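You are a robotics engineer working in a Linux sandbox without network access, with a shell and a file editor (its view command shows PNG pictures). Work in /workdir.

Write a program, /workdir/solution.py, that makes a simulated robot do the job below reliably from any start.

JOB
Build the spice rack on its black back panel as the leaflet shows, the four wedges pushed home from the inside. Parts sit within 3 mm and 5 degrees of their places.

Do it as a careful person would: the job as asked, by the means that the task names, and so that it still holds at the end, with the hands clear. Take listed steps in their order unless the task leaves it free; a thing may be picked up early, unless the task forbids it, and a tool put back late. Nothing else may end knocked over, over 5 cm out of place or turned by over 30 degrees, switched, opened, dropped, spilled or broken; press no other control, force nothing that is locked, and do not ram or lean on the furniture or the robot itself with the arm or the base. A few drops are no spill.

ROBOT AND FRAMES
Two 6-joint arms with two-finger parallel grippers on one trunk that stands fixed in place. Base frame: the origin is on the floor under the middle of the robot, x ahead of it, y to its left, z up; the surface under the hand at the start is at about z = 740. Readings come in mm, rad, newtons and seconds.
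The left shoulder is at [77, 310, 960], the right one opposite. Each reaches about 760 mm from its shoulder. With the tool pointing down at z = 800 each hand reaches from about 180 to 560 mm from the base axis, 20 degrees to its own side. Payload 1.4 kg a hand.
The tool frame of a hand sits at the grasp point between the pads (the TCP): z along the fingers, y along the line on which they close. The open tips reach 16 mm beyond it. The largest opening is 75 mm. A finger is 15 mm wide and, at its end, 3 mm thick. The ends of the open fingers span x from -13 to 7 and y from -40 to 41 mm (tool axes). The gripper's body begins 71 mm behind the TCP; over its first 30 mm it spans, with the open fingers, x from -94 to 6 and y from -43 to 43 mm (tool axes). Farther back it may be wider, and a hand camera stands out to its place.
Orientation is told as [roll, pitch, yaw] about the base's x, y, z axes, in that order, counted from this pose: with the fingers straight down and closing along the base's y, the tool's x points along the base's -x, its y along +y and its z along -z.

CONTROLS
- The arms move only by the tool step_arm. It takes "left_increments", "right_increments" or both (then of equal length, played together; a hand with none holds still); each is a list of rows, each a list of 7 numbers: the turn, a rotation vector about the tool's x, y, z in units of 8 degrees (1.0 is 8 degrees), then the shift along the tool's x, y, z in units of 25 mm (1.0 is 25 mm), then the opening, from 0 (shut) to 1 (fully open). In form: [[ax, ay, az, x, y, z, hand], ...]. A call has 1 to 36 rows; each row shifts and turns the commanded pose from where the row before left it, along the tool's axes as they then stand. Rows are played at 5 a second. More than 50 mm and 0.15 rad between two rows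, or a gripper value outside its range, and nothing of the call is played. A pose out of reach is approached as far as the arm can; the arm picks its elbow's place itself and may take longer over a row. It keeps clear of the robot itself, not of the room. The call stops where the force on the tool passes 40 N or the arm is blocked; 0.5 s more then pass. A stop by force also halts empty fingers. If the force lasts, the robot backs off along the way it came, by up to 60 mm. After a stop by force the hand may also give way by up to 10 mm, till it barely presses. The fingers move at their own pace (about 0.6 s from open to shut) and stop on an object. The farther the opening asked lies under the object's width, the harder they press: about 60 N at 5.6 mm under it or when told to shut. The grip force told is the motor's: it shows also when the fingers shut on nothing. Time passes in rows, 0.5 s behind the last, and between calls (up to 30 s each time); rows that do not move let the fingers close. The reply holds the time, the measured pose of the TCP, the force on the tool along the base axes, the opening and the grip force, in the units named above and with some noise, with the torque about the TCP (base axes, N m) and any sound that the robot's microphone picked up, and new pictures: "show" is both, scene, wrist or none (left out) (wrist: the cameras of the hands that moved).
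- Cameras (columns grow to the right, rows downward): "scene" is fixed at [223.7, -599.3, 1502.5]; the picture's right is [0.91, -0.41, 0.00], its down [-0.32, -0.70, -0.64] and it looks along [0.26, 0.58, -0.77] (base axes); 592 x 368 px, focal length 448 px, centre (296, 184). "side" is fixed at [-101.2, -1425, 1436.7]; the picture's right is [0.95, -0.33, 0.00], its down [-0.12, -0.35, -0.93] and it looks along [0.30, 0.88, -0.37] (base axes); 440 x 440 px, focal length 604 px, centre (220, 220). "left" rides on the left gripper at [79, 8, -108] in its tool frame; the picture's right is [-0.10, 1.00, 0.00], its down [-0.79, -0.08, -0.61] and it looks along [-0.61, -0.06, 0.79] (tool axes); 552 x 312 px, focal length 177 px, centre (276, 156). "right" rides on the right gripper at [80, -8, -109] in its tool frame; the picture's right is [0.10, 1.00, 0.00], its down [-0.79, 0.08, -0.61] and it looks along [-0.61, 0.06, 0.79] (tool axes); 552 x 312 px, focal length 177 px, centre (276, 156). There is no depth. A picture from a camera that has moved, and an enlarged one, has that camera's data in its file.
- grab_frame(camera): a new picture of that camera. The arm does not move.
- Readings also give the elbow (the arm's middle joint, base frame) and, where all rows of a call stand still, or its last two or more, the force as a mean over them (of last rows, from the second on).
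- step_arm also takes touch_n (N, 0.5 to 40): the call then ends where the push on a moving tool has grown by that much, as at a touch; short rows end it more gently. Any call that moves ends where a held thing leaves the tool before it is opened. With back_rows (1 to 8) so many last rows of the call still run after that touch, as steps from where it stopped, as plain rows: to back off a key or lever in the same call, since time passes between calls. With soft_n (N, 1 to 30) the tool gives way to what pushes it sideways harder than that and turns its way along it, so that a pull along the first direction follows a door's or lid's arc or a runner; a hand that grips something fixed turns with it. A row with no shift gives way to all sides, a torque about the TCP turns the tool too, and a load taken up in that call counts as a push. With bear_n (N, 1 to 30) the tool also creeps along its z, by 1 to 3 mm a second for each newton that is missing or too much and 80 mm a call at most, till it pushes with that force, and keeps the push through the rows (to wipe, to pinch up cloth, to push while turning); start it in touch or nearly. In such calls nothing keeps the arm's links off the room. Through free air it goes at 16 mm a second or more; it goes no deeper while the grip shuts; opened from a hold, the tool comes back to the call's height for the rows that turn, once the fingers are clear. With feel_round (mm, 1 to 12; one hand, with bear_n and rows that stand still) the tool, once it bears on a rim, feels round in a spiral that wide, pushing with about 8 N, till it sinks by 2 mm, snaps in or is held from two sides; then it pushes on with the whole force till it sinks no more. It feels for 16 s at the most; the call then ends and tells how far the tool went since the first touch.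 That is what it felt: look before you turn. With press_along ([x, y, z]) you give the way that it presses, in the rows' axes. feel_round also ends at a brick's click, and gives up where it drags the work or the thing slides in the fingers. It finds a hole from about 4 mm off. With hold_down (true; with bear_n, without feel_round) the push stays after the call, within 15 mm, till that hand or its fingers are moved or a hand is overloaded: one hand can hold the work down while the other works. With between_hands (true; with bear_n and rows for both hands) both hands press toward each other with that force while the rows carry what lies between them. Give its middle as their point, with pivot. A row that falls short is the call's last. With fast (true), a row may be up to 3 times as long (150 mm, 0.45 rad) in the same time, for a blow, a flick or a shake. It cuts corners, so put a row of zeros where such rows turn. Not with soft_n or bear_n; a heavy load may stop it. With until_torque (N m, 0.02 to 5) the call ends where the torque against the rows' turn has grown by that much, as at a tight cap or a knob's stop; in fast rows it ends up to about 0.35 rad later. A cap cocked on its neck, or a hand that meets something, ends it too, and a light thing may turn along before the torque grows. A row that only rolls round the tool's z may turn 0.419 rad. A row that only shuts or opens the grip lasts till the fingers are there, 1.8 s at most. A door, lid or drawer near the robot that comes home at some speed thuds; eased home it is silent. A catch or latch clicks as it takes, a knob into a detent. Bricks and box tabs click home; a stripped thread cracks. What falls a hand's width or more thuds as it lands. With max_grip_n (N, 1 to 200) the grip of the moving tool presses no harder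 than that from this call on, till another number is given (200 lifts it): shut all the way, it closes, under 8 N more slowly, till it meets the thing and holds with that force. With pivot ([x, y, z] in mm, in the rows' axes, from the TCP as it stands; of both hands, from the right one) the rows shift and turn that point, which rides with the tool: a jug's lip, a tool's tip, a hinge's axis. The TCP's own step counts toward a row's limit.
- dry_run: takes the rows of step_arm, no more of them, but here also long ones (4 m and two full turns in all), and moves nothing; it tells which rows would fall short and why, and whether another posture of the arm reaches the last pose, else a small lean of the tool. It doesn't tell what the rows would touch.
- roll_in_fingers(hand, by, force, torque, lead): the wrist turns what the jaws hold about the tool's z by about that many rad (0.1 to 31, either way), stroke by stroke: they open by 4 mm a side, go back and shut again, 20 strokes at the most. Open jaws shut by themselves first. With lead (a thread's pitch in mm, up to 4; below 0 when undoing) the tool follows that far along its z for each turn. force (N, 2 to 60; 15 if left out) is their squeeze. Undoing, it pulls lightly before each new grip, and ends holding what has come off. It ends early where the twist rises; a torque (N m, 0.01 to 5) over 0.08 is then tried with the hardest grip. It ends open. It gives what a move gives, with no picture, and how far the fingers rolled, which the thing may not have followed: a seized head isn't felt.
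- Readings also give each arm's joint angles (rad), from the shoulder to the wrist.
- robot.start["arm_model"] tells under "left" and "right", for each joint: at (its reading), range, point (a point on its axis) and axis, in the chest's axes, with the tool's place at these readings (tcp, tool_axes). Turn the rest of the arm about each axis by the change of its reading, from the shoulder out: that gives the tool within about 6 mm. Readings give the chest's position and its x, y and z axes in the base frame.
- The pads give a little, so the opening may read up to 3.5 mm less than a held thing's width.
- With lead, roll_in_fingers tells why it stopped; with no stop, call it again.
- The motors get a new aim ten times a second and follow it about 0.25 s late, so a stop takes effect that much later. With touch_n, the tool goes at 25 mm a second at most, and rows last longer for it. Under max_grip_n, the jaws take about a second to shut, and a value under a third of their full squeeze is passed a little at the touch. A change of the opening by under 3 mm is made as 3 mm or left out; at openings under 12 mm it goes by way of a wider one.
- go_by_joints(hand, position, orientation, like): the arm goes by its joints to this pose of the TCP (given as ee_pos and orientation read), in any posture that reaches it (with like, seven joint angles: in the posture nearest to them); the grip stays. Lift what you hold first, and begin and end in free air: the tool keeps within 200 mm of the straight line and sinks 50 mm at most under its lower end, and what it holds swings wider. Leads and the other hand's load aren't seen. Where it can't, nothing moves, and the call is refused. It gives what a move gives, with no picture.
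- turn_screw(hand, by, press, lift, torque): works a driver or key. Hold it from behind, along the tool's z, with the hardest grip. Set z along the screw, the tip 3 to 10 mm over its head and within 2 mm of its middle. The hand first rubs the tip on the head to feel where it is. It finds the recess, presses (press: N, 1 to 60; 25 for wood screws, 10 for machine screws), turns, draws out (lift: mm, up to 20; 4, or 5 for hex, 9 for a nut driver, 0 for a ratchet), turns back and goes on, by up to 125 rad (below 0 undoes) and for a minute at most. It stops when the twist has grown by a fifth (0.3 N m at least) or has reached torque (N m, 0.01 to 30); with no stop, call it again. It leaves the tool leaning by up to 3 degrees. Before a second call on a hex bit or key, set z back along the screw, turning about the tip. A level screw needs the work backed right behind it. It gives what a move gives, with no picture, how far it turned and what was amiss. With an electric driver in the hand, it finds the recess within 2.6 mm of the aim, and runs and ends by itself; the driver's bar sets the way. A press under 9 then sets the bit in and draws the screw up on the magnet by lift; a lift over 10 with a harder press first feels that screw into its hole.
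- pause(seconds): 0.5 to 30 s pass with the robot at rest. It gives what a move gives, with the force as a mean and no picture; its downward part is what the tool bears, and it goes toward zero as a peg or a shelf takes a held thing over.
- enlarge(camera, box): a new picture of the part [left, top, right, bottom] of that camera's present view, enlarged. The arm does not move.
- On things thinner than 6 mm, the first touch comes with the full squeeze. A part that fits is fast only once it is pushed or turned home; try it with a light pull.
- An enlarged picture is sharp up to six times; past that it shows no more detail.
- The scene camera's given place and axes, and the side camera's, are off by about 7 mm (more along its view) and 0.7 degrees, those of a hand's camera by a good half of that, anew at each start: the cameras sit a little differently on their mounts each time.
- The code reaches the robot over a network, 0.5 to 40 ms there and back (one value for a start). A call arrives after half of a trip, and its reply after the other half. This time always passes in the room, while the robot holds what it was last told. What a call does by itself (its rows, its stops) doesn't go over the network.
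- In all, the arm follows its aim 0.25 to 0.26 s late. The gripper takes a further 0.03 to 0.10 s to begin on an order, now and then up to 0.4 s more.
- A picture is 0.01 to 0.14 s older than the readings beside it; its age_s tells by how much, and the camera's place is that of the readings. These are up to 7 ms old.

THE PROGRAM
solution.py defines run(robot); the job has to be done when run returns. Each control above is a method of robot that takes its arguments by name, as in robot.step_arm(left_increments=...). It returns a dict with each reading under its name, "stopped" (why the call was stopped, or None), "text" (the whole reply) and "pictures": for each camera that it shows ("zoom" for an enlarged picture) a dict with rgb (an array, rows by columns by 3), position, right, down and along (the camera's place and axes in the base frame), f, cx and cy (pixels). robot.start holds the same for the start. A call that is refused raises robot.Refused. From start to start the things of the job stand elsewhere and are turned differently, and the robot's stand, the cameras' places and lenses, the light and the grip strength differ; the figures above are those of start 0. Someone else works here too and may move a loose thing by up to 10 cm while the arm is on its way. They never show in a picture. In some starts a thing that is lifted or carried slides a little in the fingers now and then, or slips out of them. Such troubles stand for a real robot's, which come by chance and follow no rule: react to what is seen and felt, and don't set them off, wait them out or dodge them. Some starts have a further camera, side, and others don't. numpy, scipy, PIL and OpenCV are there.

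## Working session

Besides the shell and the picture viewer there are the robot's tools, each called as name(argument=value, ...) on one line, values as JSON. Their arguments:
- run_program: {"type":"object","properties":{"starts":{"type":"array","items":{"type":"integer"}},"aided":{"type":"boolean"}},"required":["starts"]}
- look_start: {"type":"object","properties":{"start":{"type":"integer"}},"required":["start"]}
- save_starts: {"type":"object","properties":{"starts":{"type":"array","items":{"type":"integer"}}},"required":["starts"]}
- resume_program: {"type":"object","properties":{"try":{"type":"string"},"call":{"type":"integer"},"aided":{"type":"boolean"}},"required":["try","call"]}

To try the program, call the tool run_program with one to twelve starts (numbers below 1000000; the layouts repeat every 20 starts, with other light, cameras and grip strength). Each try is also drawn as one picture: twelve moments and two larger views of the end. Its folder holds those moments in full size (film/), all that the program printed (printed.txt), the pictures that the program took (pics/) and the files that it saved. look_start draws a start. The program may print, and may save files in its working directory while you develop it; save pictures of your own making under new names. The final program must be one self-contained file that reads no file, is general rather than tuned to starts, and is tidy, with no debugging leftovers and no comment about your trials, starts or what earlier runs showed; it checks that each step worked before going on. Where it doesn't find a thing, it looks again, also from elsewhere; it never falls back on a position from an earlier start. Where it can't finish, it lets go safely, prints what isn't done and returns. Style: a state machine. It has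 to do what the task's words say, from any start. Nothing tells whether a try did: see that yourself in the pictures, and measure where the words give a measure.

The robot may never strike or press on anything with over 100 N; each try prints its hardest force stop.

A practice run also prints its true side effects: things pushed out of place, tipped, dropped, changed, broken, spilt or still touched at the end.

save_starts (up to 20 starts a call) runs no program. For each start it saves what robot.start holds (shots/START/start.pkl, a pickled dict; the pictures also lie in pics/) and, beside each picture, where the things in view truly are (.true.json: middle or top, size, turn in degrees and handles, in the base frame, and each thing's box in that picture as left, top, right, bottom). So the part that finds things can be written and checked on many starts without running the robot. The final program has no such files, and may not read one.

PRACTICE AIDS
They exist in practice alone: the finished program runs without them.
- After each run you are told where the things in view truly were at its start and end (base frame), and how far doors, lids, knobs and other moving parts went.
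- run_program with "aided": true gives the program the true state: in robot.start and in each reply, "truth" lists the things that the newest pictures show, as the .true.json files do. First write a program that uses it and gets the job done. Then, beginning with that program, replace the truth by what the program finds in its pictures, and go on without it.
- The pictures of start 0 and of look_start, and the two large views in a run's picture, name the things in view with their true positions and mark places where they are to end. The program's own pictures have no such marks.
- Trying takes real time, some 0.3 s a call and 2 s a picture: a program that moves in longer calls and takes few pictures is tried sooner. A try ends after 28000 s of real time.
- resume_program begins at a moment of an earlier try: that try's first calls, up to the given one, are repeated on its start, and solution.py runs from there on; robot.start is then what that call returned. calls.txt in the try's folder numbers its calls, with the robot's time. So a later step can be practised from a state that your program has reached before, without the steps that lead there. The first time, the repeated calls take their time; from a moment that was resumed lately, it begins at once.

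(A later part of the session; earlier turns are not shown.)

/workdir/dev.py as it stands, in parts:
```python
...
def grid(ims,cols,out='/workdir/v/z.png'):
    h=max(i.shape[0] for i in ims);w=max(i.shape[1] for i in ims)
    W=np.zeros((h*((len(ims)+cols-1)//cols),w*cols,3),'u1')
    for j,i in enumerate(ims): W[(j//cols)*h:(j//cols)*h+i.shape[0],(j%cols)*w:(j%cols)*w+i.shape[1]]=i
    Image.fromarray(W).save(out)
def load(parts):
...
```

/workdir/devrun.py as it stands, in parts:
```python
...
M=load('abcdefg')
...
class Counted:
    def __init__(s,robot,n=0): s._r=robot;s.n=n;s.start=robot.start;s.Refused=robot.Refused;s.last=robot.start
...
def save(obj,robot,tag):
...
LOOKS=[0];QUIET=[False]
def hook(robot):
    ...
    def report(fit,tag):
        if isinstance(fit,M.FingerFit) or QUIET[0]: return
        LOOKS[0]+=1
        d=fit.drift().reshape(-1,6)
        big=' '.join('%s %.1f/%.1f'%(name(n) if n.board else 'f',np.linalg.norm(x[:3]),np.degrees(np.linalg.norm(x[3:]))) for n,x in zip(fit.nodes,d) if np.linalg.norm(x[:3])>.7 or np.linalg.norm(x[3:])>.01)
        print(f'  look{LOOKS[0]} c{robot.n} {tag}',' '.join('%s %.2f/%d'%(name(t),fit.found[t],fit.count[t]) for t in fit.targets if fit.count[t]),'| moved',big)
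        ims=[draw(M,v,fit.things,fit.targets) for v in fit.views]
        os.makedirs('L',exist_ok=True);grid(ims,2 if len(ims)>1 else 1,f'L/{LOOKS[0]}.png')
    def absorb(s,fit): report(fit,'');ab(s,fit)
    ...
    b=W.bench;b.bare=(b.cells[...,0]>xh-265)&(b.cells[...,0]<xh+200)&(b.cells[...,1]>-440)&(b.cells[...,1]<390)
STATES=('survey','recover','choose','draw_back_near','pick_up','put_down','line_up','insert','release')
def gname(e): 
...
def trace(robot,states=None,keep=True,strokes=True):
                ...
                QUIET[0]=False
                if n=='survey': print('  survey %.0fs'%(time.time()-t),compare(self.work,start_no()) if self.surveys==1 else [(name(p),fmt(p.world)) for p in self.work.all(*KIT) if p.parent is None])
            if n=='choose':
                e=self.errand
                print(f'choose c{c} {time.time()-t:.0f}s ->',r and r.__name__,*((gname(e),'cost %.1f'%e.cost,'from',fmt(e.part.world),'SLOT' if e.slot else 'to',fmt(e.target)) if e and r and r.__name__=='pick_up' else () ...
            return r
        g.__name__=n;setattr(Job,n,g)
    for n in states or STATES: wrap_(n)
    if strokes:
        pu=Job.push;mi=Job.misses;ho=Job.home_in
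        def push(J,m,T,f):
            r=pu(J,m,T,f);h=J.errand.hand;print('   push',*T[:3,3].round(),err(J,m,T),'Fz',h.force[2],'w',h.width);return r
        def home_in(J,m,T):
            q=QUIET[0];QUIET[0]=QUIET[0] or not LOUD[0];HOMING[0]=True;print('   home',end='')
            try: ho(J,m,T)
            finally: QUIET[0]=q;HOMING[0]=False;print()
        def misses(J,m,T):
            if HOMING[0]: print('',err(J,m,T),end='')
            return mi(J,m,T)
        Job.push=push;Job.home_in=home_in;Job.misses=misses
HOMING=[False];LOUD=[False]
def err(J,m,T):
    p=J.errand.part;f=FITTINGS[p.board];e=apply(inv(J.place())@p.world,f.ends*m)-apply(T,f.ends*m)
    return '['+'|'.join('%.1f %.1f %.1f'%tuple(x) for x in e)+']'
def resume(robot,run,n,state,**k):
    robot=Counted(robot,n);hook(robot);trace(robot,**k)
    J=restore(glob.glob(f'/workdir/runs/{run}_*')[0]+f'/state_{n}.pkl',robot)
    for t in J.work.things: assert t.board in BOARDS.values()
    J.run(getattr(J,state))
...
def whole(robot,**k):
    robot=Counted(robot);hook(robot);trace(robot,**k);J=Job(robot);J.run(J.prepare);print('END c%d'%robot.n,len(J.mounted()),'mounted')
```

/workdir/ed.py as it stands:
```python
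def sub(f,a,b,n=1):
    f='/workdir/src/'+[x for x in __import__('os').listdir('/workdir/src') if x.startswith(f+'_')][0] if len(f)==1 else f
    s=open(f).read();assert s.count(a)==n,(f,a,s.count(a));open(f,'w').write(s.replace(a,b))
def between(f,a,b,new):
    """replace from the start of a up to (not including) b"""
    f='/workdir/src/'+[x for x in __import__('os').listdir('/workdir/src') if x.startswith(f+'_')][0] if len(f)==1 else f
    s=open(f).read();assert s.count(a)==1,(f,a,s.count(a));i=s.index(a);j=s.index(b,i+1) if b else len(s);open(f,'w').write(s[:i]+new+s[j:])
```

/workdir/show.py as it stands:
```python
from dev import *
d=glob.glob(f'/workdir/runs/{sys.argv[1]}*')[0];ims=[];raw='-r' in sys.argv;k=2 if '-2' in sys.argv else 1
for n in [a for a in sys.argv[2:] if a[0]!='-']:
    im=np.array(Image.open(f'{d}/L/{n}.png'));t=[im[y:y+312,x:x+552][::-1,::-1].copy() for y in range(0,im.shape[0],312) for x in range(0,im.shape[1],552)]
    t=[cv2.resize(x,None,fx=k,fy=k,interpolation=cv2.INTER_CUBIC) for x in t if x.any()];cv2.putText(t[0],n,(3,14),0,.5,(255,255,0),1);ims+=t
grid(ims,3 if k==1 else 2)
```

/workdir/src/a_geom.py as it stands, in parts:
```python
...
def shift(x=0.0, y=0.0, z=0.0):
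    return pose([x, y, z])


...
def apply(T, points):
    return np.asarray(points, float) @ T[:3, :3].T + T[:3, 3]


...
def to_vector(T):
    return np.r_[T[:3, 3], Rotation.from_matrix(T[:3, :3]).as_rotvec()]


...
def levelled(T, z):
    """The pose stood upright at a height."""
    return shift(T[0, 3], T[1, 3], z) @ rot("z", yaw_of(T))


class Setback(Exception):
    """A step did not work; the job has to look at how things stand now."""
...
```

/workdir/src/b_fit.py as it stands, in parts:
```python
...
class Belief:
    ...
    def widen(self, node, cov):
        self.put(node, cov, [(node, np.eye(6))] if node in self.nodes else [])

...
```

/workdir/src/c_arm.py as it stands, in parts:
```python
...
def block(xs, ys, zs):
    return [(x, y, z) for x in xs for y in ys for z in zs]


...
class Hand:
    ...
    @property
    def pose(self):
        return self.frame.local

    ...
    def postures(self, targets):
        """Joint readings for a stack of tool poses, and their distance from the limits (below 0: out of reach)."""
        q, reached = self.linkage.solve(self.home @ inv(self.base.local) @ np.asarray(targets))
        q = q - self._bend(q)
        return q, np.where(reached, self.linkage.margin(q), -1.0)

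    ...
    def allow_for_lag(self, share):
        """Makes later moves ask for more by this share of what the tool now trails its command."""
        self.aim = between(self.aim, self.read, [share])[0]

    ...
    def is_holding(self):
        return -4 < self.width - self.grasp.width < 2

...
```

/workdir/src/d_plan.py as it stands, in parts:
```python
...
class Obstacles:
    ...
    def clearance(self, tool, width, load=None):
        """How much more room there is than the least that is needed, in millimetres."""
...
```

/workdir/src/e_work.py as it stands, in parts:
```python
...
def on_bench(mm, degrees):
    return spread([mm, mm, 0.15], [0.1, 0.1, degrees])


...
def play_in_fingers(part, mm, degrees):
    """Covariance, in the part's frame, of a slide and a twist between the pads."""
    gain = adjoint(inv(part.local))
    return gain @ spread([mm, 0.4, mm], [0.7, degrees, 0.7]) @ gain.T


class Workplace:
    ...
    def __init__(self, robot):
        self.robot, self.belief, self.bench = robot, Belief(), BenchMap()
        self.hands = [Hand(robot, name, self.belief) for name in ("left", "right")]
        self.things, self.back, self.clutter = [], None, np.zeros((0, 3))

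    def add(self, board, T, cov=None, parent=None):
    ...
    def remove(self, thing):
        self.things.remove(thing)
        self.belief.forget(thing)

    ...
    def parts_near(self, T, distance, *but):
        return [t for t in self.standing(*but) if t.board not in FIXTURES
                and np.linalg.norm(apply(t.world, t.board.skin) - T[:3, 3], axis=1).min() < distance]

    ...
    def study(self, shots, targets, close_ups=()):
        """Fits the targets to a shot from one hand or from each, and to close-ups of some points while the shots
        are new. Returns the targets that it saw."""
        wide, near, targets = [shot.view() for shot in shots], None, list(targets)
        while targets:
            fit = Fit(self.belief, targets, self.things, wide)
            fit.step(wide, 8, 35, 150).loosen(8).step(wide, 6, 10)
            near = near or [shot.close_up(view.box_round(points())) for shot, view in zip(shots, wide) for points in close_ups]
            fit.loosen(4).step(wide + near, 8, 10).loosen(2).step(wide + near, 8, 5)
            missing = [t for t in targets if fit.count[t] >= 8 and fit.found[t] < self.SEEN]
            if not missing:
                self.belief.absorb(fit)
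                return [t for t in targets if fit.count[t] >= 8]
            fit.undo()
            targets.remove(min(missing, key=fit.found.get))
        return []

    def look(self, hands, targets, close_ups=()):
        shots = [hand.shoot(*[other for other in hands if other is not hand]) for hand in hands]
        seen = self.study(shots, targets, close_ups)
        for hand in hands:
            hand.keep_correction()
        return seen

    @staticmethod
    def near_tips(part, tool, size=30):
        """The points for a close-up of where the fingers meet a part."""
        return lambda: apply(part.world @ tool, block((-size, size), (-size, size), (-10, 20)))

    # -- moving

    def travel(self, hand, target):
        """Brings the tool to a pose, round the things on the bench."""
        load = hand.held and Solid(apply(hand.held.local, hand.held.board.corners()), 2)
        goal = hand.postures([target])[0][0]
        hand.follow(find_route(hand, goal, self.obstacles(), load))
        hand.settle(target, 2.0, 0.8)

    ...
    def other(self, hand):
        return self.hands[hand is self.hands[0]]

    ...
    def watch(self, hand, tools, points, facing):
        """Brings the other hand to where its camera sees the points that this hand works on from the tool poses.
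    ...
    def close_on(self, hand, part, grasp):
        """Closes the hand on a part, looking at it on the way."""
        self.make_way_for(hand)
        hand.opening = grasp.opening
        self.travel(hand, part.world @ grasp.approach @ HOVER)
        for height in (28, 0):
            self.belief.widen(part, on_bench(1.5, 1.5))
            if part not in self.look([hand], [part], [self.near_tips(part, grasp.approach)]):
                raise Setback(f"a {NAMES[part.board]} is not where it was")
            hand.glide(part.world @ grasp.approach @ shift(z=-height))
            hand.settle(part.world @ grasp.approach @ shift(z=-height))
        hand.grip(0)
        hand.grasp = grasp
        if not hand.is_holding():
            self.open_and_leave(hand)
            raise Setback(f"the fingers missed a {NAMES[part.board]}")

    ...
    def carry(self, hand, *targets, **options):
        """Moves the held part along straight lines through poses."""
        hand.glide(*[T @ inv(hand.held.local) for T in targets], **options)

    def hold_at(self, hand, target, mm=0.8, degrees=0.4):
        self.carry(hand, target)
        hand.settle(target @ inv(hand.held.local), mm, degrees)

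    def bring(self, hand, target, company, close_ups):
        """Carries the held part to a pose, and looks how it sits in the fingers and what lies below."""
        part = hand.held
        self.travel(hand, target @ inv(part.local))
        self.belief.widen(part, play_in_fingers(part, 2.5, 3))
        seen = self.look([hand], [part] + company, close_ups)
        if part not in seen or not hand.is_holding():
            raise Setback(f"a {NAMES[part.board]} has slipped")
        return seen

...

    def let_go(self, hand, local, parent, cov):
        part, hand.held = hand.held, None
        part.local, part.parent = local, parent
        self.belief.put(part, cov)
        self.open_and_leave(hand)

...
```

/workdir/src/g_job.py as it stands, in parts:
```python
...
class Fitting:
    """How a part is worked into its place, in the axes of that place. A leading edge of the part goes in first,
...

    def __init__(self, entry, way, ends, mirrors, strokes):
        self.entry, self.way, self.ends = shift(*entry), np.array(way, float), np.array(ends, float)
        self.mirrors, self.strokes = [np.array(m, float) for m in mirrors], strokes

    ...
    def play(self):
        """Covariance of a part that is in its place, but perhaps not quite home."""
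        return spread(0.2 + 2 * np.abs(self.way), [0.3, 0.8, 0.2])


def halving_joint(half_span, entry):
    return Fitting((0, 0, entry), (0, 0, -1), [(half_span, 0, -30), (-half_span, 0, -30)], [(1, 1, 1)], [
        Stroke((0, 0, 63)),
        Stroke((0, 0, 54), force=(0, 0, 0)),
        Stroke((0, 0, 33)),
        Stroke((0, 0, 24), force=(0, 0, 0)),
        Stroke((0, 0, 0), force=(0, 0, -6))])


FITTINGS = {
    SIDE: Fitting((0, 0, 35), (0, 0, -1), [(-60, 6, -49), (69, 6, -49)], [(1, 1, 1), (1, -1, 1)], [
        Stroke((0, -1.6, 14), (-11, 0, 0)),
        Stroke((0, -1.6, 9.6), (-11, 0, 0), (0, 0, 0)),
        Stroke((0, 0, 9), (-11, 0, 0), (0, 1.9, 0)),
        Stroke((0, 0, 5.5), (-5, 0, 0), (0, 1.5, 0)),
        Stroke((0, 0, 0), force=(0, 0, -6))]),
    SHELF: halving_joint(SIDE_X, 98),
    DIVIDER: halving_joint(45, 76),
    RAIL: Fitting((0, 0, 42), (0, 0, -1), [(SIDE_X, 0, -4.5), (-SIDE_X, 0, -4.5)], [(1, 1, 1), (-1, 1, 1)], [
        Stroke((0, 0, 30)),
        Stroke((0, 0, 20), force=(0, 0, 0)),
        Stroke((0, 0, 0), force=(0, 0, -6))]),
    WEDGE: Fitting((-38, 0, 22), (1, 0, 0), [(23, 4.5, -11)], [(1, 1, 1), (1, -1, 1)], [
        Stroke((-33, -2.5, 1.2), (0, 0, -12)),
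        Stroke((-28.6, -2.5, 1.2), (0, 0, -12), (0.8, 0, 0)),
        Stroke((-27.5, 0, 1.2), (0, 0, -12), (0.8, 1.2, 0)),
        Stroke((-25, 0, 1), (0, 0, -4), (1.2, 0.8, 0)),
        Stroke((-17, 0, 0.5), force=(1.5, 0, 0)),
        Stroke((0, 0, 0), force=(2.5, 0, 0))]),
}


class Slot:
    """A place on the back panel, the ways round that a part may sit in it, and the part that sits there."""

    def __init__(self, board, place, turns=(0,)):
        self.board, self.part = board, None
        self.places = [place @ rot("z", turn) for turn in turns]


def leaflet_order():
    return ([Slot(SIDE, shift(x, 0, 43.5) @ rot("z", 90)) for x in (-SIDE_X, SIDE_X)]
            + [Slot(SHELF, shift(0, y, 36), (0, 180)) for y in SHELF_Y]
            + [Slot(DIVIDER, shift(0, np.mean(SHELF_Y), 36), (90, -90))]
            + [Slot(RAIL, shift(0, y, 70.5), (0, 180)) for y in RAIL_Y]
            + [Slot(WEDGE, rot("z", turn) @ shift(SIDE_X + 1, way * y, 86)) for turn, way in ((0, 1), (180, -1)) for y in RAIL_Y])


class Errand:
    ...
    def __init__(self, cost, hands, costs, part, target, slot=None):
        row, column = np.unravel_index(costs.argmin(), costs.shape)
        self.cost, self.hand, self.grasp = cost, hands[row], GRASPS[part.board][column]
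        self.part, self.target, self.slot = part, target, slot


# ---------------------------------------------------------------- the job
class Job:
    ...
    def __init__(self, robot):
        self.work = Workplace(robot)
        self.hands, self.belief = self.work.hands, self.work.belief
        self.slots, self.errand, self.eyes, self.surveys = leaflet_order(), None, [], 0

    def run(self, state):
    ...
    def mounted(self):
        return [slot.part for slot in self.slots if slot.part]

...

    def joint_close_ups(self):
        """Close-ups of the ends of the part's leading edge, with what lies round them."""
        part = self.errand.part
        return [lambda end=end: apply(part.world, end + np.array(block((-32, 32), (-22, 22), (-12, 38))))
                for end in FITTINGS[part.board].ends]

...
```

run_program(starts=[10,3])

```text
start 10: the program ran to its end; ended at 93 s after 61 calls; force stops 1, the hardest at 43 N; side effects: spice side is still touched; picture: runs/029_start10/film.png
truly, at the start (base frame, mm): spice rack back middle [382.0, -19.0, 746.0], turned -89.0 degrees; birch side panel middle [400.0, 210.0, 795.0], turned 0.0 degrees; white shelf strip middle [400.0, -215.0, 776.0], turned 0.0 degrees; oak guard rail middle [226.0, 82.0, 744.0], turned -95.0 degrees; walnut wedge middle [501.0, 310.0, 751.0], turned -164.0 degrees; walnut wedge middle [210.0, 279.0, 751.0], turned 101.0 degrees; birch side panel middle [400.0, 155.0, 795.0], turned 0.0 degrees; white shelf strip middle [400.0, -270.0, 776.0], turned 0.0 degrees; oak guard rail middle [218.0, -194.0, 744.0], turned -96.0 degrees; walnut wedge middle [317.0, -353.0, 751.0], turned 88.0 degrees; walnut wedge middle [519.0, -359.0, 751.0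], turned -128.0 degrees; black divider middle [400.0, 265.0, 776.0], turned 0.0 degrees; leaflet middle [643.0, 41.0, 873.0], turned -92.0 degrees; green plug middle [282.0, -521.0, 747.0], turned 0.0 degrees; white rocker switch middle [340.0, 510.0, 760.0], turned -90.0 degrees; green plug middle [327.0, -521.0, 747.0], turned 0.0 degrees
truly, at the end (base frame, mm): spice rack back middle [382.0, -19.0, 746.0], turned -89.0 degrees; birch side panel middle [377.0, 89.0, 801.0], turned 1.0 degrees; white shelf strip middle [400.0, -215.0, 776.0], turned 0.0 degrees; oak guard rail middle [226.0, 82.0, 744.0], turned -95.0 degrees; walnut wedge middle [501.0, 310.0, 751.0], turned -164.0 degrees; walnut wedge middle [210.0, 279.0, 751.0], turned 101.0 degrees; birch side panel middle [400.0, 155.0, 795.0], turned 0.0 degrees; white shelf strip middle [400.0, -270.0, 776.0], turned 0.0 degrees; oak guard rail middle [218.0, -194.0, 744.0], turned -96.0 degrees; walnut wedge middle [317.0, -353.0, 751.0], turned 88.0 degrees; walnut wedge middle [519.0, -359.0, 751.0], turned -128.0 degrees; black divider middle [400.0, 265.0, 776.0], turned 0.0 degrees; leaflet middle [643.0, 41.0, 873.0], turned -92.0 degrees; yellow rocker switch middle [420.0, 510.0, 760.0], turned -90.0 degrees; green plug middle [327.0, -521.0, 747.0], turned 0.0 degrees; green rocker switch middle [260.0, 510.0, 760.0], turned -90.0 degrees
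survey c4
  survey 50s ba 1.4/-0.0 si 0.7/-0.1 sh 0.6/-0.1 ra 0.3/0.2 we 1.5/-1.3 we 1.6/0.4 si 0.6/-0.0 sh 0.5/-0.1 ra 2.3/-0.5 we 1.1/-1.9 we 0.7/0.1 di 0.6/-0.1
choose c36 3s -> pick_up left side u-20 turn0 tilt8 cost 1.0 from (400.5 210.2 794.5 | -0.0 0.0 -0.1) SLOT (-100.0 0.0 43.5 | 0.0 0.0 90.0)
pick_up c36
  look1 c42  side 0.78/122 | moved 
  look2 c47  side 0.72/129 | moved 
line_up c51
  look3 c54  side 0.69/61 back 0.93/119 | moved side 3.5/4.6
insert c56
eyes 2 (417.6 -112.6 858.2 | 0.1 0.0 20.6)
   home [-4.1 6.9 10.7|-4.1 7.0 8.3]
Setback: the left arm stopped: stopped in row 2 (left hand): the force on the tool passed its limit at 43 N (the readings are from after the stop); the commanded pose is now the measured one
recover c61
END c61 0 mounted

start 3: the program ran to its end; ended at 331 s after 555 calls; force stops 0; side effects: spice shelf is still touched; picture: runs/029_start3/film.png
truly, at the start (base frame, mm): spice rack back middle [462.0, -14.0, 746.0], turned -91.0 degrees; birch side panel middle [450.0, 210.0, 795.0], turned 0.0 degrees; white shelf strip middle [450.0, -215.0, 776.0], turned 0.0 degrees; oak guard rail middle [278.0, 142.0, 744.0], turned -87.0 degrees; walnut wedge middle [289.0, 347.0, 751.0], turned 77.0 degrees; walnut wedge middle [591.0, 291.0, 751.0], turned -119.0 degrees; birch side panel middle [450.0, 155.0, 795.0], turned 0.0 degrees; white shelf strip middle [450.0, -270.0, 776.0], turned 0.0 degrees; oak guard rail middle [275.0, -205.0, 744.0], turned -84.0 degrees; walnut wedge middle [581.0, -181.0, 751.0], turned -6.0 degrees; walnut wedge middle [452.0, -393.0, 751.0], turned -31.0 degrees; black divider middle [450.0, 265.0, 776.0], turned 0.0 degrees; green rocker switch middle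 [310.0, 510.0, 760.0], turned -90.0 degrees; white rocker switch middle [390.0, 510.0, 760.0], turned -90.0 degrees; clear fuse cover middle [285.0, 630.0, 752.0], turned -90.0 degrees; yellow rocker switch middle [470.0, 510.0, 760.0], turned -90.0 degrees
truly, at the end (base frame, mm): spice rack back middle [418.0, -34.0, 746.0], turned -92.0 degrees; birch side panel middle [422.0, 66.0, 790.0], turned -2.0 degrees; white shelf strip middle [450.0, -215.0, 776.0], turned 0.0 degrees; oak guard rail middle [278.0, 142.0, 744.0], turned -87.0 degrees; walnut wedge middle [289.0, 347.0, 751.0], turned 77.0 degrees; walnut wedge middle [591.0, 291.0, 751.0], turned -119.0 degrees; birch side panel middle [414.0, -134.0, 790.0], turned -2.0 degrees; white shelf strip middle [344.0, -32.0, 820.0], turned 88.0 degrees; oak guard rail middle [275.0, -205.0, 744.0], turned -84.0 degrees; walnut wedge middle [581.0, -181.0, 751.0], turned -6.0 degrees; walnut wedge middle [452.0, -393.0, 751.0], turned -31.0 degrees; black divider middle [450.0, 265.0, 776.0], turned 0.0 degrees; leaflet middle [736.0, -58.0, 873.0], turned -87.0 degrees; green rocker switch middle [310.0, 510.0, 760.0], turned -90.0 degrees; white rocker switch middle [390.0, 510.0, 760.0], turned -90.0 degrees; green plug middle [332.0, -521.0, 747.0], turned 0.0 degrees
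264 2s -> pick_up right shelf u-48 turn0 tilt8 cost 0.8 from (450.3 -270.4 776.4 | -0.1 -0.1 0.0) SLOT (0.0 -75.0 36.0 | 0.0 0.0 180.0)
pick_up c264
  look16 c269  shelf 0.94/138 | moved f 1.4/0.1
  look17 c274  shelf 0.97/143 | moved 
line_up c277
  look18 c280  shelf 1.00/25 back 0.95/39 side 0.97/29 side 0.98/52 | moved shelf 0.7/0.3 f 0.9/0.2 back 2.0/0.1
insert c282
eyes 2 (295.9 117.4 903.6 | 0.1 0.2 12.0)
   home [0.4 0.5 1.4|0.4 0.2 1.7] [0.4 0.4 -0.3|0.4 0.1 -0.5]
  look19 c296  shelf 0.95/207 back 0.96/270 side 0.90/101 side 0.95/219 | moved 
   two cameras: [0.8 0.8 0.2|0.8 0.2 -0.6]
   home [0.9 0.6 1.7|0.9 0.0 0.7] [-0.2 0.1 0.4|-0.2 -0.4 -0.1]
   push 0.0 0.0 54.0 [0.1 1.2 -0.9|0.1 0.2 -0.4] Fz -0.1 w 8.7
-- (0, 0)
   home [0.2 -0.6 1.0|0.2 -0.6 0.2] [0.2 -0.7 0.8|0.2 -0.7 -0.0] [-0.1 -0.4 0.1|-0.1 -0.2 0.6]
   push 0.0 0.0 24.0 [0.8 0.4 -1.9|0.9 0.7 -1.2] Fz 1.4 w 8.7
-- (0, 0)
   home [0.4 -0.2 4.4|0.4 0.2 4.1] [0.3 -0.4 -0.4|0.3 0.0 -0.6]
   push 0.0 0.0 24.0 [0.4 0.8 -1.2|0.4 0.9 -0.7] Fz 0.9 w 8.7
-- (1, 0)
   home [-1.1 0.6 2.6|-1.1 0.1 2.3] [-0.5 -0.0 1.5|-0.5 -0.7 0.6] [-0.7 1.6 3.0|-0.6 -0.1 -0.7] [1.9 0.0 -2.7|1.9 0.6 -0.2] [0.9 -0.2 0.4|0.9 0.6 1.4]
   push 1.0 0.0 24.0 [-0.6 0.0 -2.4|-0.6 0.7 -0.1] Fz 0.9 w 8.7
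-- (-1, 0)
   home [1.0 -2.0 5.0|1.1 -2.0 2.7] [0.8 -1.2 0.7|0.8 -0.9 -0.4] [-0.6 0.4 -0.3|-0.6 0.3 -0.7]
   push -1.0 0.0 24.0 [0.3 0.3 -0.5|0.3 0.2 -1.1] Fz 0.5 w 8.7
-- (0, 1)
   home [0.0 -0.2 3.2|0.0 -0.7 2.9] [-0.2 0.2 -0.3|-0.2 -0.1 -0.6]
   push 0.0 1.0 24.0 [-0.1 -0.5 -1.0|-0.1 -0.7 -0.9] Fz 0.2 w 8.7
-- (0, -1)
   home [0.2 0.4 3.9|0.2 0.7 4.4] [0.2 0.3 0.2|0.2 0.5 -0.2]
   push 0.0 -1.0 24.0 [0.0 1.0 -0.9|0.0 1.2 -0.7] Fz 1.5 w 8.7
-- (1.6, 0)
   home [-1.3 -0.6 4.0|-1.3 -0.2 3.5] [-1.3 -1.2 0.1|-1.3 -0.9 0.0] [-1.2 0.6 1.9|-1.2 -0.1 -0.4] [-1.3 1.7 6.3|-1.2 -0.0 1.8] [0.1 -0.6 -3.1|0.2 0.4 0.3]
   push 2.0 0.0 24.0 [-2.5 -0.4 -3.1|-2.5 0.6 0.2] Fz 1.7 w 8.7
-- (-1.6, 0)
   home [2.6 0.6 7.3|2.7 0.1 1.2] [1.5 -0.6 1.6|1.6 -0.8 -0.5] [1.3 0.2 -0.1|1.3 0.3 -0.2] [-0.4 0.7 0.9|-0.4 0.4 -0.3]
   push -2.0 0.0 24.0 [1.2 1.2 -1.8|1.2 0.7 -1.4] Fz -0.5 w 8.7
-- (0, 1.6)
   home [-0.7 -1.1 3.9|-0.7 -1.0 2.9] [0.4 -1.1 0.9|0.4 -1.3 -0.2] [0.4 -1.4 -0.0|0.4 -0.9 0.7] [-0.3 -0.5 -0.4|-0.3 -0.3 0.5]
   push 0.0 2.0 24.0 [-0.0 -1.4 -1.5|-0.0 -1.0 -0.3] Fz 0.6 w 8.7
-- (0, -1.6)
   home [0.2 -1.0 4.1|0.2 -1.0 4.1] [-0.2 -0.6 0.3|-0.2 -0.5 -0.5]
   push 0.0 -2.0 24.0 [0.1 -0.3 3.7|0.1 -0.3 3.9] Fz 15.2 w 8.7
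END c555 2 mounted
```

```bash
cd /workdir; python3 show.py 029_start10 2 3 -2; ls runs/029_start10/pics | tail; grep -v '^  look' runs/029_start3/printed.txt | sed -n '8,60p' | cut -c1-170; tail -12 runs/029_start10/calls.txt | cut -c1-200
```

```text
055_zoom.json
055_zoom.png
064_left.json
064_left.png
069_left.json
069_left.png
070_zoom.json
070_zoom.png
071_zoom.json
071_zoom.png
insert c73
eyes 2 (460.7 -129.0 860.0 | 0.3 -0.4 20.1)
   home [1.4 0.2 -1.0|1.4 0.7 0.7] [-0.4 0.2 -0.2|-0.4 0.5 -0.2]
   two cameras: [-0.6 0.3 0.6|-0.6 0.6 0.8]
-- (0, 0) [1. 1. 1.]
   home [0.3 -0.1 0.5|0.3 0.2 0.8]
   push 0.0 8.0 10.0 [-0.2 -0.1 -0.2|-0.2 0.0 -0.2] Fz -0.2 w 11.5
   push 0.0 9.0 9.0 [0.3 2.2 -1.4|0.3 2.5 -1.6] Fz 0.9 w 11.5
   push 0.0 4.0 6.0 [-0.0 1.3 -0.6|-0.0 1.5 -0.8] Fz -0.2 w 11.5
-- (1, 0) [1. 1. 1.]
   home [1.3 0.6 2.2|1.3 0.8 3.2] [-0.3 0.2 0.0|-0.3 0.1 0.2]
   push 1.0 8.0 10.0 [-0.8 0.4 0.5|-0.8 0.4 0.3] Fz 1.0 w 11.5
   push 1.0 9.0 9.0 [-0.5 2.5 -0.4|-0.5 2.5 -0.6] Fz 3.0 w 11.5
   push 1.0 4.0 6.0 [-1.7 1.0 -0.6|-1.7 0.9 -1.6] Fz -0.2 w 11.5
-- (-1, 0) [1. 1. 1.]
   home [0.7 1.2 2.7|0.7 2.3 3.6] [0.5 -0.5 0.1|0.5 0.3 -0.0]
   push -1.0 8.0 10.0 [0.4 -0.1 0.1|0.4 0.9 -0.2] Fz 2.0 w 11.5
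   push -1.0 9.0 9.0 [1.1 1.8 -2.2|1.1 2.2 -2.2] Fz -0.7 w 11.5
   push -1.0 4.0 6.0 [-0.0 1.2 -1.0|-0.1 0.8 -0.8] Fz -1.0 w 11.5
-- (0, 1.2) [1. 1. 1.]
   home [0.8 0.0 2.6|0.8 1.3 2.6] [-0.4 -0.1 -0.1|-0.4 -0.7 0.1] [0.1 0.2 0.2|0.1 -0.5 0.6]
   push 0.0 9.0 10.0 [-0.3 0.4 0.4|-0.3 -0.2 0.6] Fz 1.1 w 11.5
   push 0.0 11.0 9.0 [0.1 1.9 0.1|0.1 1.7 -0.0] Fz 0.8 w 11.5
   push 0.0 5.0 6.0 [-0.4 0.1 -0.0|-0.4 0.2 -0.4] Fz 0.6 w 11.5
-- (0, -1.2) [1. 1. 1.]
   home [1.0 1.1 3.3|1.0 2.7 4.3] [-0.2 -0.0 -0.1|-0.2 -0.0 -0.1]
   push 0.0 7.0 10.0 [-0.4 -0.0 -0.1|-0.4 0.1 -0.3] Fz 1.8 w 11.5
   push 0.0 8.0 9.0 [0.2 2.7 -2.3|0.2 2.9 -2.2] Fz -1.0 w 11.5
   push 0.0 3.0 6.0 [-0.9 2.2 -1.2|-0.9 2.1 -1.4] Fz 0.1 w 11.5
   home [0.2 0.5 3.2|0.2 1.2 4.0] [1.4 -0.6 0.7|1.4 -0.3 0.7] [-0.1 0.4 0.2|-0.1 0.5 -0.3]
   push 0.0 8.0 10.0 [-1.0 -0.7 0.6|-1.0 -0.7 -0.3] Fz 0.2 w 11.5
   push 0.0 9.0 9.0 [0.2 1.9 -0.8|0.2 2.4 -1.1] Fz 0.2 w 11.5
   push 0.0 4.0 6.0 [-0.2 1.1 -0.4|-0.2 1.3 -0.1] Fz 1.5 w 11.5
   push 0.0 0.0 0.0 [-1.9 -0.3 -1.2|-1.9 -0.6 -2.1] Fz 7.0 w 11.5
release c202
off by [ 0.   0.1  0.   0.   0.  -0. ]
choose c208 0s -> pick_up left side u-20 turn0 tilt24 cost 2.9 from (450.2 154.8 794.0 | -0.1 -0.1 -0.0) SLOT (100.0 0.0 43.5 | 0.0 0.0 90.0)
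pick_up c208
line_up c220
insert c225
eyes 2 (452.7 -330.1 859.8 | -0.1 -0.0 20.1)
   home [0.1 0.6 -1.6|0.1 1.5 -1.2] [0.9 -0.6 1.6|0.9 0.3 2.0] [1.2 -0.5 0.3|1.2 -0.2 0.8] [-0.5 -0.3 1.0|-0.5 -0.2 0.8]
   two cameras: [-0.2 -0.5 0.6|-0.2 -0.3 0.4]
   home [-0.1 -0.4 -0.2|-0.1 -0.2 -0.4]
   push 0.0 8.0 10.0 [-0.7 -0.3 -0.9|-0.7 0.0 -1.3] Fz 0.1 w 11.5
   push 0.0 9.0 9.0 [0.8 1.5 -3.4|0.8 2.0 -3.2] Fz -1.2 w 11.5
   push 0.0 4.0 6.0 [0.6 1.5 -2.4|0.6 1.7 -2.5] Fz -0.3 w 11.5
   push 0.0 0.0 0.0 [-2.5 1.0 -2.2|-2.6 0.8 -3.9] Fz 8.7 w 11.5
release c258
off by [-0.1 -0.  -0.1  0.2 -0.  -0. ]
choose c264 2s -> pick_up right shelf u-48 turn0 tilt8 cost 0.8 from (450.3 -270.4 776.4 | -0.1 -0.1 0.0) SLOT (0.0 -75.0 36.0 | 0.0 0.0 180.0)
pick_up c264
line_up c277
50 80.3 s step_arm
51 81.6 s step_arm
52 85.1 s step_arm
53 85.9 s step_arm
54 85.9 s grab_frame
55 88.9 s step_arm
56 89.7 s step_arm
57 91.9 s step_arm
58 91.9 s grab_frame
59 92.0 s enlarge
60 92.1 s enlarge
61 93.0 s step_arm
```

View /workdir/v/z.png

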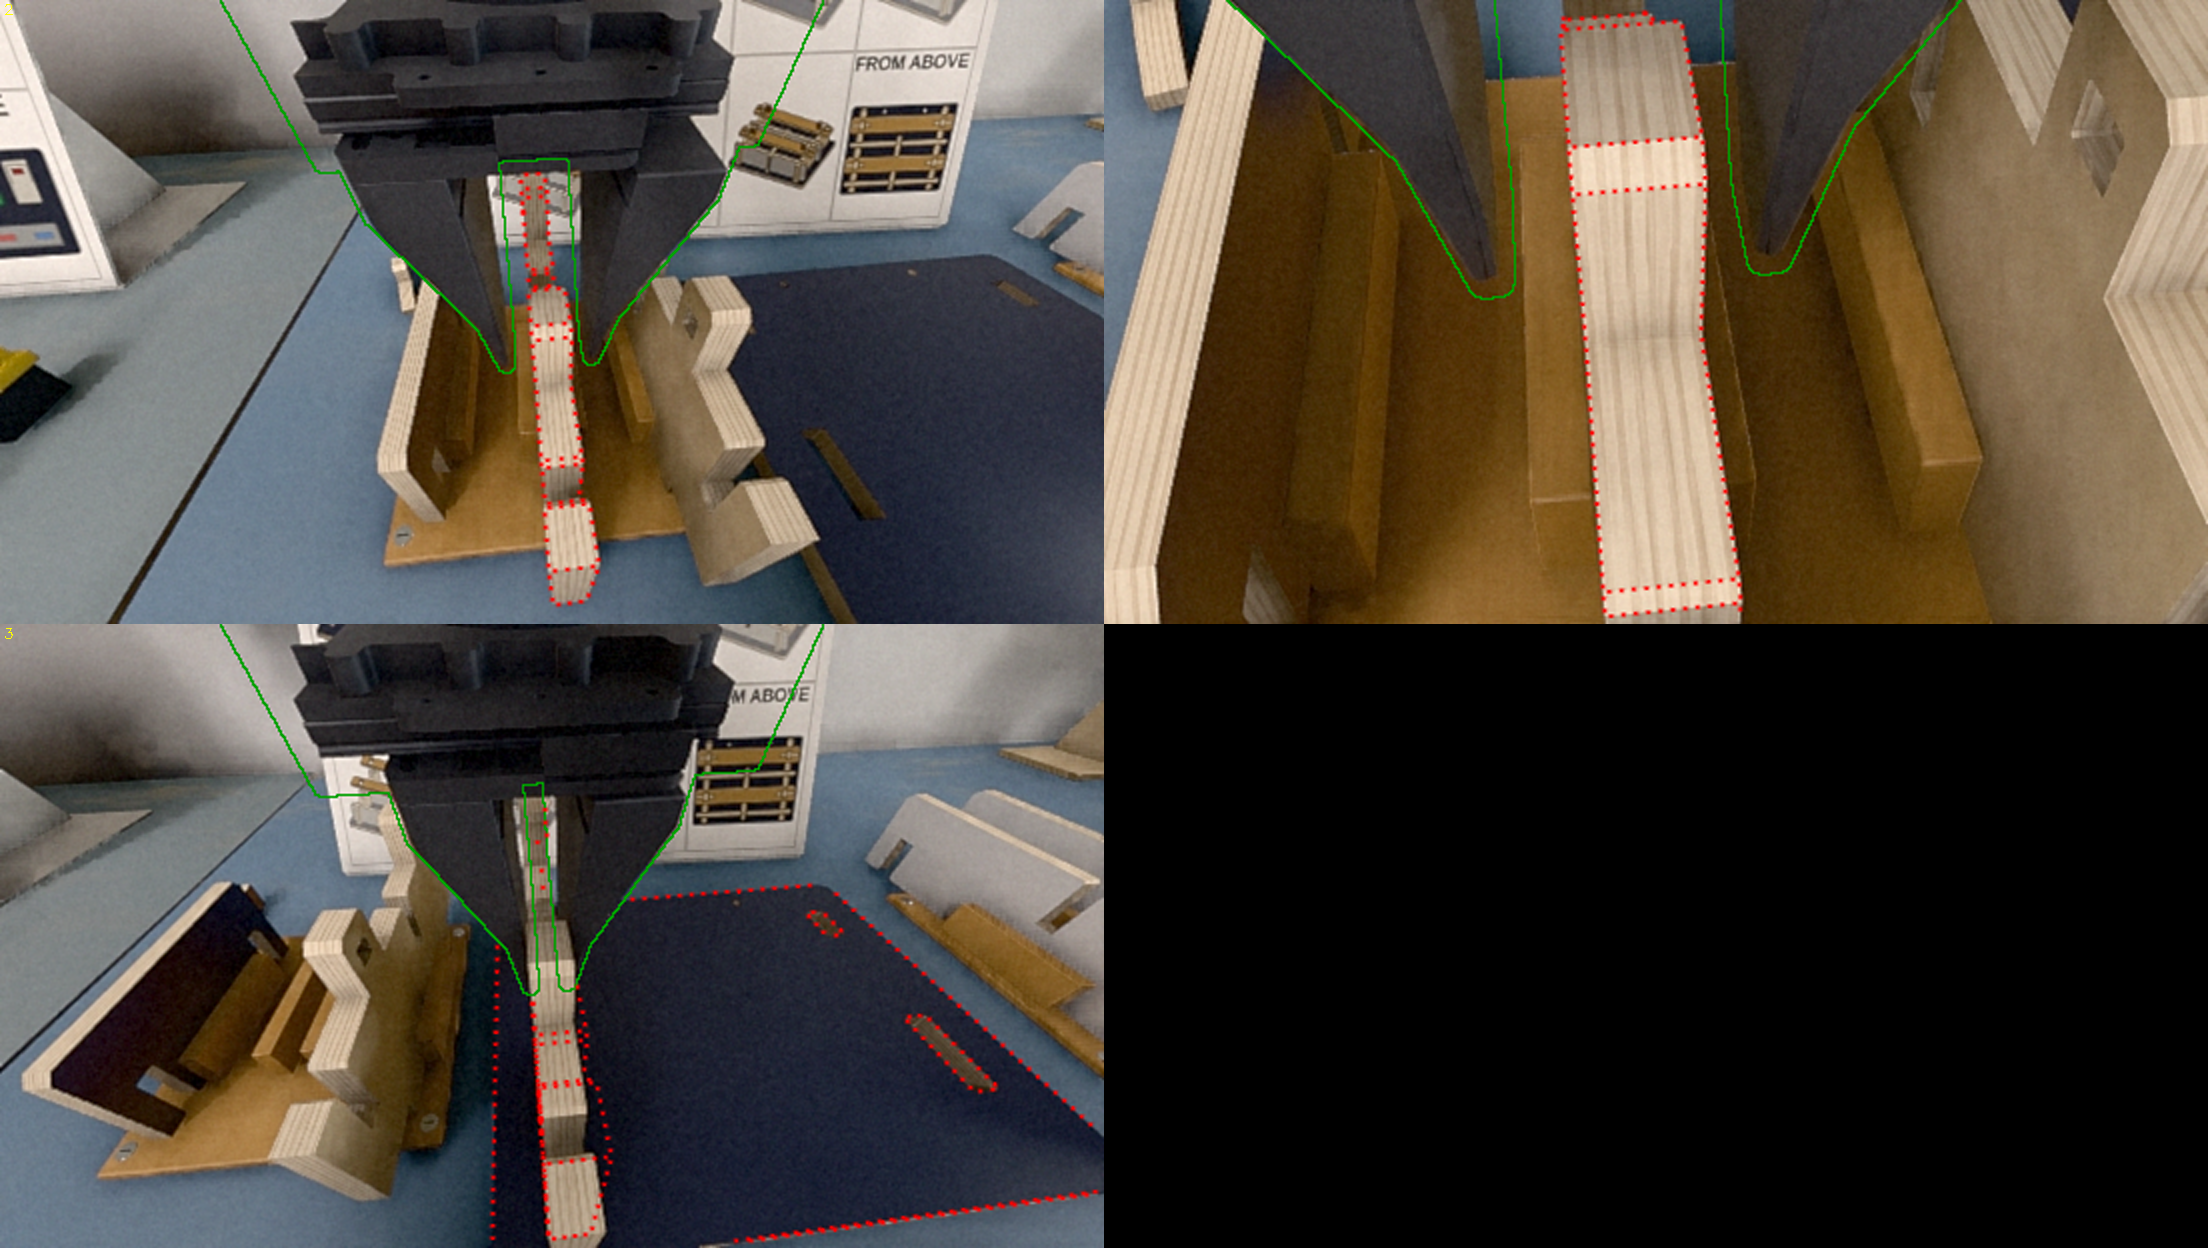

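```bash
cd /workdir
python3 - <<'E'
from ed import *
between('e','    def bring(self, hand, target','    def let_go(','''    def bring(self, hand, poses, points, company):
        """Carries the held part to the first of the poses and looks, with the other hand watching the given points
        of it, how it sits in the fingers and what lies below. Returns the things that it saw."""
        part = hand.held
        self.travel(hand, poses[0] @ inv(part.local))
        self.check_hold(hand)
        tools = np.array(poses) @ inv(part.local)
        self.eyes = self.watch(hand, [*tools, tools[-1] @ HOVER], apply(poses[1], points), poses[1][:3, 1])
        return self.look_at_held(hand, company, points, 5, 5)

    def check_hold(self, hand):
        if not hand.is_holding():
            raise Setback(f"a {NAMES[hand.held.board]} has slipped out of the fingers")

    def look_at_held(self, hand, company, points, mm, degrees):
        """Looks at the held part, which may have slid by about so much, and by more if it does not fit then."""
        part = hand.held
        for more in (0, 4, 9):
            self.check_hold(hand)
            self.belief.widen(part, play_in_fingers(part, mm + more, degrees + more))
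            seen = self.look(self.eyes, [part] + company, self.close_ups(part, points))
            if seen.get(part, 0) > 0.72 - 0.02 * more:
                return seen
        raise Setback(f"a {NAMES[part.board]} cannot be made out in the fingers")

    def put_down(self, hand, T):
        part, company = hand.held, self.parts_near(T, 120)
        foot = np.array([[0, 0, -part.board.size[2] / 2]])
        self.bring(hand, [LIFT @ T, T], foot, company)
        self.hold_at(hand, shift(z=4) @ T, 1.2, 0.7)
        self.carry(hand, T, speed=20, pushes=[(np.array([0, 0, -1.5]), T[:3, 3])])
        self.let_go(hand, levelled(part.world, T[2, 3]), None, on_bench(2, 3))
        if part not in self.look(self.eyes, [part] + company, self.close_ups(part, foot)):
            raise Setback(f"a {NAMES[part.board]} did not stay where it was put")

''')
sub('e','''                return [t for t in targets if fit.count[t] >= 8]
''','''                return {t: fit.found[t] for t in targets if fit.count[t] >= 8}
''')
sub('e','''            targets.remove(min(missing, key=fit.found.get))
        return []''','''            targets.remove(min(missing, key=fit.found.get))
        return {}''')
sub('e','''are new. Returns the targets that it saw."""''','''are new. Returns, for each target that it saw, the share of its edges that it found."""''')
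between('e','''    @staticmethod
    def near_tips''','''    # -- moving''','''    @staticmethod
    def close_ups(part, points):
        """For each of some points of a part, a function that tells what a close-up of it has to show."""
        return [lambda p=p: apply(part.world, p + np.array(block((-32, 32), (-24, 24), (-12, 34)))) for p in points]

''')
sub('e','''[self.near_tips(part, grasp.approach)]''','''self.close_ups(part, [grasp.approach[:3, 3] - [0, 0, 14]])''')
sub('e','''        self.things, self.back, self.clutter = [], None, np.zeros((0, 3))
''','''        self.things, self.back, self.clutter, self.eyes = [], None, np.zeros((0, 3)), []
''')
sub('g','''        self.slots, self.errand, self.eyes, self.surveys = leaflet_order(), None, [], 0
''','''        self.slots, self.errand, self.surveys = leaflet_order(), None, 0
''')
sub('g','''        self.part, self.target, self.slot = part, target, slot
''','''        self.part, self.target, self.slot = part, target, slot
        self.fitting, self.mirror, self.attempts = FITTINGS.get(part.board), None, 0
''')
between('g','    def joint_close_ups(self):',None,'''    def rack(self):
        return [self.back] + self.mounted()

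    def easiest_mirror(self):
        """The way of tilting the part that leaves the arm most room; after a jam, the other way if there is room."""
        errand, obstacles = self.errand, self.work.obstacles()
        hand, fitting = errand.hand, errand.fitting

        def ease(mirror):
            tool = self.place() @ fitting.pose(mirror, fitting.strokes[1]) @ inv(errand.part.local)
            room = min(hand.postures([tool])[1][0], 0.3) + min(obstacles.clearance(tool, hand.width), 3) / 10
            return room - 0.2 * (mirror is errand.mirror and errand.attempts % 2 == 0)
        return max(fitting.mirrors, key=ease)

    def line_up(self):
        """Brings the part before its place and looks at both."""
        errand = self.errand
        errand.mirror, fitting = self.easiest_mirror(), errand.fitting
        poses = [self.place() @ T for T in [fitting.entry] + [fitting.pose(errand.mirror, s) for s in fitting.strokes]]
        self.belief.widen(self.back, on_bench(2, 1))
        if not set(self.rack()) & set(self.work.bring(errand.hand, poses, fitting.ends, self.rack())):
            raise Setback("the rack is not where it was")
        return self.insert

    def misses(self, T, play):
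        """Looks how far the part's leading edge is behind a pose and how far beside it."""
        errand = self.errand
        self.belief.widen(self.back, on_bench(1.5 * play, 0.6 * play))
        if not set(self.rack()) & set(self.work.look_at_held(errand.hand, self.rack(), errand.fitting.ends, play, play)):
            raise Setback("the rack is not where it was")
        return errand.fitting.misses(errand.mirror, T, inv(self.place()) @ errand.part.world)

    def home_in(self, T):
        """Runs the held part up to a pose, looks, and runs up again until it ends in line. The joints stick
        in small moves, but a run from the same way ends in the same place."""
        hand = self.errand.hand
        run_up = shift(*-9 * self.errand.fitting.way) @ T
        for attempt in range(6):
            hand.allow_for_lag(1 if attempt < 2 else 0.6)
            self.work.carry(hand, self.place() @ run_up, self.place() @ T, speed=45)
            behind, beside = self.misses(T, 0.3)
            if beside < 0.55 + 0.1 * attempt and abs(behind) < 1.5:
                break

    def push(self, T, *forces):
        """Moves the held part to a pose and pushes there with one force after the other."""
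        errand, place = self.errand, self.place()
        point = apply(place @ T, errand.fitting.ends.mean(0) * errand.mirror)
        pushes = [(place[:3, :3] @ (force * errand.mirror), point) for force in forces]
        self.work.carry(errand.hand, *[place @ T] * len(pushes), speed=35, pushes=pushes)
        return self.misses(T, 1.0)[0]

    def insert(self):
        fitting = self.errand.fitting
        for stroke in fitting.strokes:
            T = fitting.pose(self.errand.mirror, stroke)
            if stroke.force is None:
                self.home_in(T)
            elif self.push(T, stroke.force) > 2.5:
                swaying = [stroke.force + way * fitting.sway for way in (1, 1, 1, -1, -1, -1, 0)]
                if self.push(T, *swaying) > 3:
                    return self.back_off
        return self.release

    def back_off(self):
        """Draws a jammed part back the way it came, for another try."""
        errand = self.errand
        now, way = inv(self.place()) @ errand.part.world, errand.fitting.way
        distance = min((errand.fitting.entry - now)[:3, 3] @ way, -2)
        errand.hand.allow_for_lag(0.5)
        self.work.carry(errand.hand, self.place() @ shift(*distance * way) @ now, speed=40)
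        errand.attempts += 1
        if errand.attempts == 5:
            raise Setback(f"a {NAMES[errand.part.board]} does not go in")
        return self.line_up

    def release(self):
        """Lets the part go and looks whether it sits in its place."""
        errand = self.errand
        hand, part = errand.hand, errand.part
        self.work.carry(hand, self.place())
        self.work.let_go(hand, errand.target, self.back, errand.fitting.play())
        errand.slot.part = part
        self.belief.widen(self.back, on_bench(3, 1.5))
        if part not in self.work.look(self.work.eyes, self.rack(), self.work.close_ups(part, errand.fitting.ends)):
            raise Setback(f"a {NAMES[part.board]} is not in its place")
        print("off by", np.round(to_vector(inv(errand.target) @ part.local) * [1, 1, 1, 57, 57, 57], 1))
        part.local = errand.target
        self.belief.put(part, SEATED)
        return self.choose
''')
between('g','    def __init__(self, entry, way, ends','    def pose(','''    def __init__(self, entry, way, sway, ends, mirrors, strokes):
        self.entry, self.way, self.sway, self.ends = shift(*entry), np.array(way), np.array(sway), np.array(ends, float)
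        self.mirrors, self.strokes = [np.array(m) for m in mirrors], strokes

''')
between('g','def halving_joint','class Slot:','''def halving_joint(half_span, entry):
    return Fitting((0, 0, entry), (0, 0, -1), (2, 0, 0), [(half_span, 0, -30), (-half_span, 0, -30)], [(1, 1, 1)], [
        Stroke((0, 0, 63)),
        Stroke((0, 0, 54), force=(0, 0, 0)),
        Stroke((0, 0, 33)),
        Stroke((0, 0, 25), force=(0, 0, 0)),
        Stroke((0, 0, 0), force=(0, 0, -4))])


FITTINGS = {
    SIDE: Fitting((0, 0, 38), (0, 0, -1), (0, 1.5, 0), [(-60, 6, -49), (69, 6, -49)], [(1, 1, 1), (1, -1, 1)], [
        Stroke((0, -1.6, 14), (-11, 0, 0)),
        Stroke((0, -1.6, 9.6), (-11, 0, 0), (0, 0, 0)),
        Stroke((0, 0, 9), (-11, 0, 0), (0, 1.8, 0)),
        Stroke((0, 0, 5.5), (-5, 0, 0), (0, 1.2, 0)),
        Stroke((0, 0, 0), force=(0, 0, -4))]),
    SHELF: halving_joint(SIDE_X, 104),
    DIVIDER: halving_joint(45, 84),
    RAIL: Fitting((0, 0, 50), (0, 0, -1), (2.2, 0, 0), [(106, 0, -4.5), (-106, 0, -4.5)], [(1, 1, 1), (-1, 1, 1)], [
        Stroke((1.6, 0, 29), (0, 9, 0)),
        Stroke((1.6, 0, 24.7), (0, 9, 0), (0, 0, 0)),
        Stroke((0, 0, 24.2), (0, 9, 0), (-1.8, 0, 0)),
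        Stroke((0, 0, 21.5), (0, 3, 0), (-0.8, 0, 0)),
        Stroke((0, 0, 20), (0, 0.6, 0), (0, 0, 0)),
        Stroke((0, 0, 10), force=(0, 0, 0)),
        Stroke((0, 0, 0), force=(0, 0, -4))]),
    WEDGE: Fitting((-42, 0, 26), (1, 0, 0), (0, 1.5, 0), [(23, 4.5, -11)], [(1, 1, 1), (1, -1, 1)], [
        Stroke((-33, -1.6, 1.5), (0, 0, -12)),
        Stroke((-28.4, -1.6, 1.5), (0, 0, -12), (0, 0, 0)),
        Stroke((-27.5, 0, 1.5), (0, 0, -12), (0.4, 1.3, 0)),
        Stroke((-24, 0, 1), (0, 0, -4), (0.8, 0.8, 0)),
        Stroke((-15, 0, 0.5), force=(1, 0, 0)),
        Stroke((0, 0, 0), force=(2.5, 0, 0))]),
}


''')
between('/workdir/devrun.py','    if strokes:','def resume','''    if strokes:
        pu=Job.push;mi=Job.misses;ho=Job.home_in
        def push(J,T,*f):
            print('   push' if len(f)==1 else '   sway',end='')
            try: return pu(J,T,*f)
            finally: print(' Fz %.0f'%J.errand.hand.force[2])
        def home_in(J,T):
            print('   home',end='')
            try: ho(J,T)
            finally: print()
        def misses(J,T,play):
            q=QUIET[0];QUIET[0]=2
            try: r=mi(J,T,play)
            finally: QUIET[0]=q
            print(' L%d'%LOOKS[0]+err(J,J.errand.mirror,T),end='');return r
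        Job.push=push;Job.home_in=home_in;Job.misses=misses
def err(J,m,T):
    p=J.errand.part;f=FITTINGS[p.board];e=apply(inv(J.place())@p.world,f.ends*m)-apply(T,f.ends*m)
    return '['+'|'.join('%.1f %.1f %.1f'%tuple(x) for x in e)+']'
''')
sub('/workdir/devrun.py','if isinstance(fit,M.FingerFit) or QUIET[0]: return','if isinstance(fit,M.FingerFit) or QUIET[0] is True: return')
sub('/workdir/devrun.py',"        print(f'  look{LOOKS[0]}","        if not QUIET[0] or tag or min(fit.found[t] for t in fit.targets[:1])<.75: print(f'  look{LOOKS[0]}")
sub('/workdir/devrun.py',"grid(ims,2 if len(ims)>1 else 1,f'L/{LOOKS[0]}.png')","grid(ims,2 if len(ims)>1 else 1,f'L/{LOOKS[0]}.jpg')")
sub('/workdir/devrun.py',"'line_up','insert','release')","'line_up','insert','back_off','release')")
sub('/workdir/show.py',"{n}.png","{n}.jpg")
sub('/workdir/dev.py',"Image.fromarray(W).save(out)","Image.fromarray(W).save(out,quality=90)")
E
cat > whole.py <<'E'
import sys;sys.path.insert(0,'/workdir')
from devrun import *
def run(robot): whole(robot,keep=False)
E
cp whole.py solution.py; df -h /workdir | tail -1; du -sh runs
```

```text
/dev/vda        252G  2.9G   79G   4% /
1.3G	runs
```

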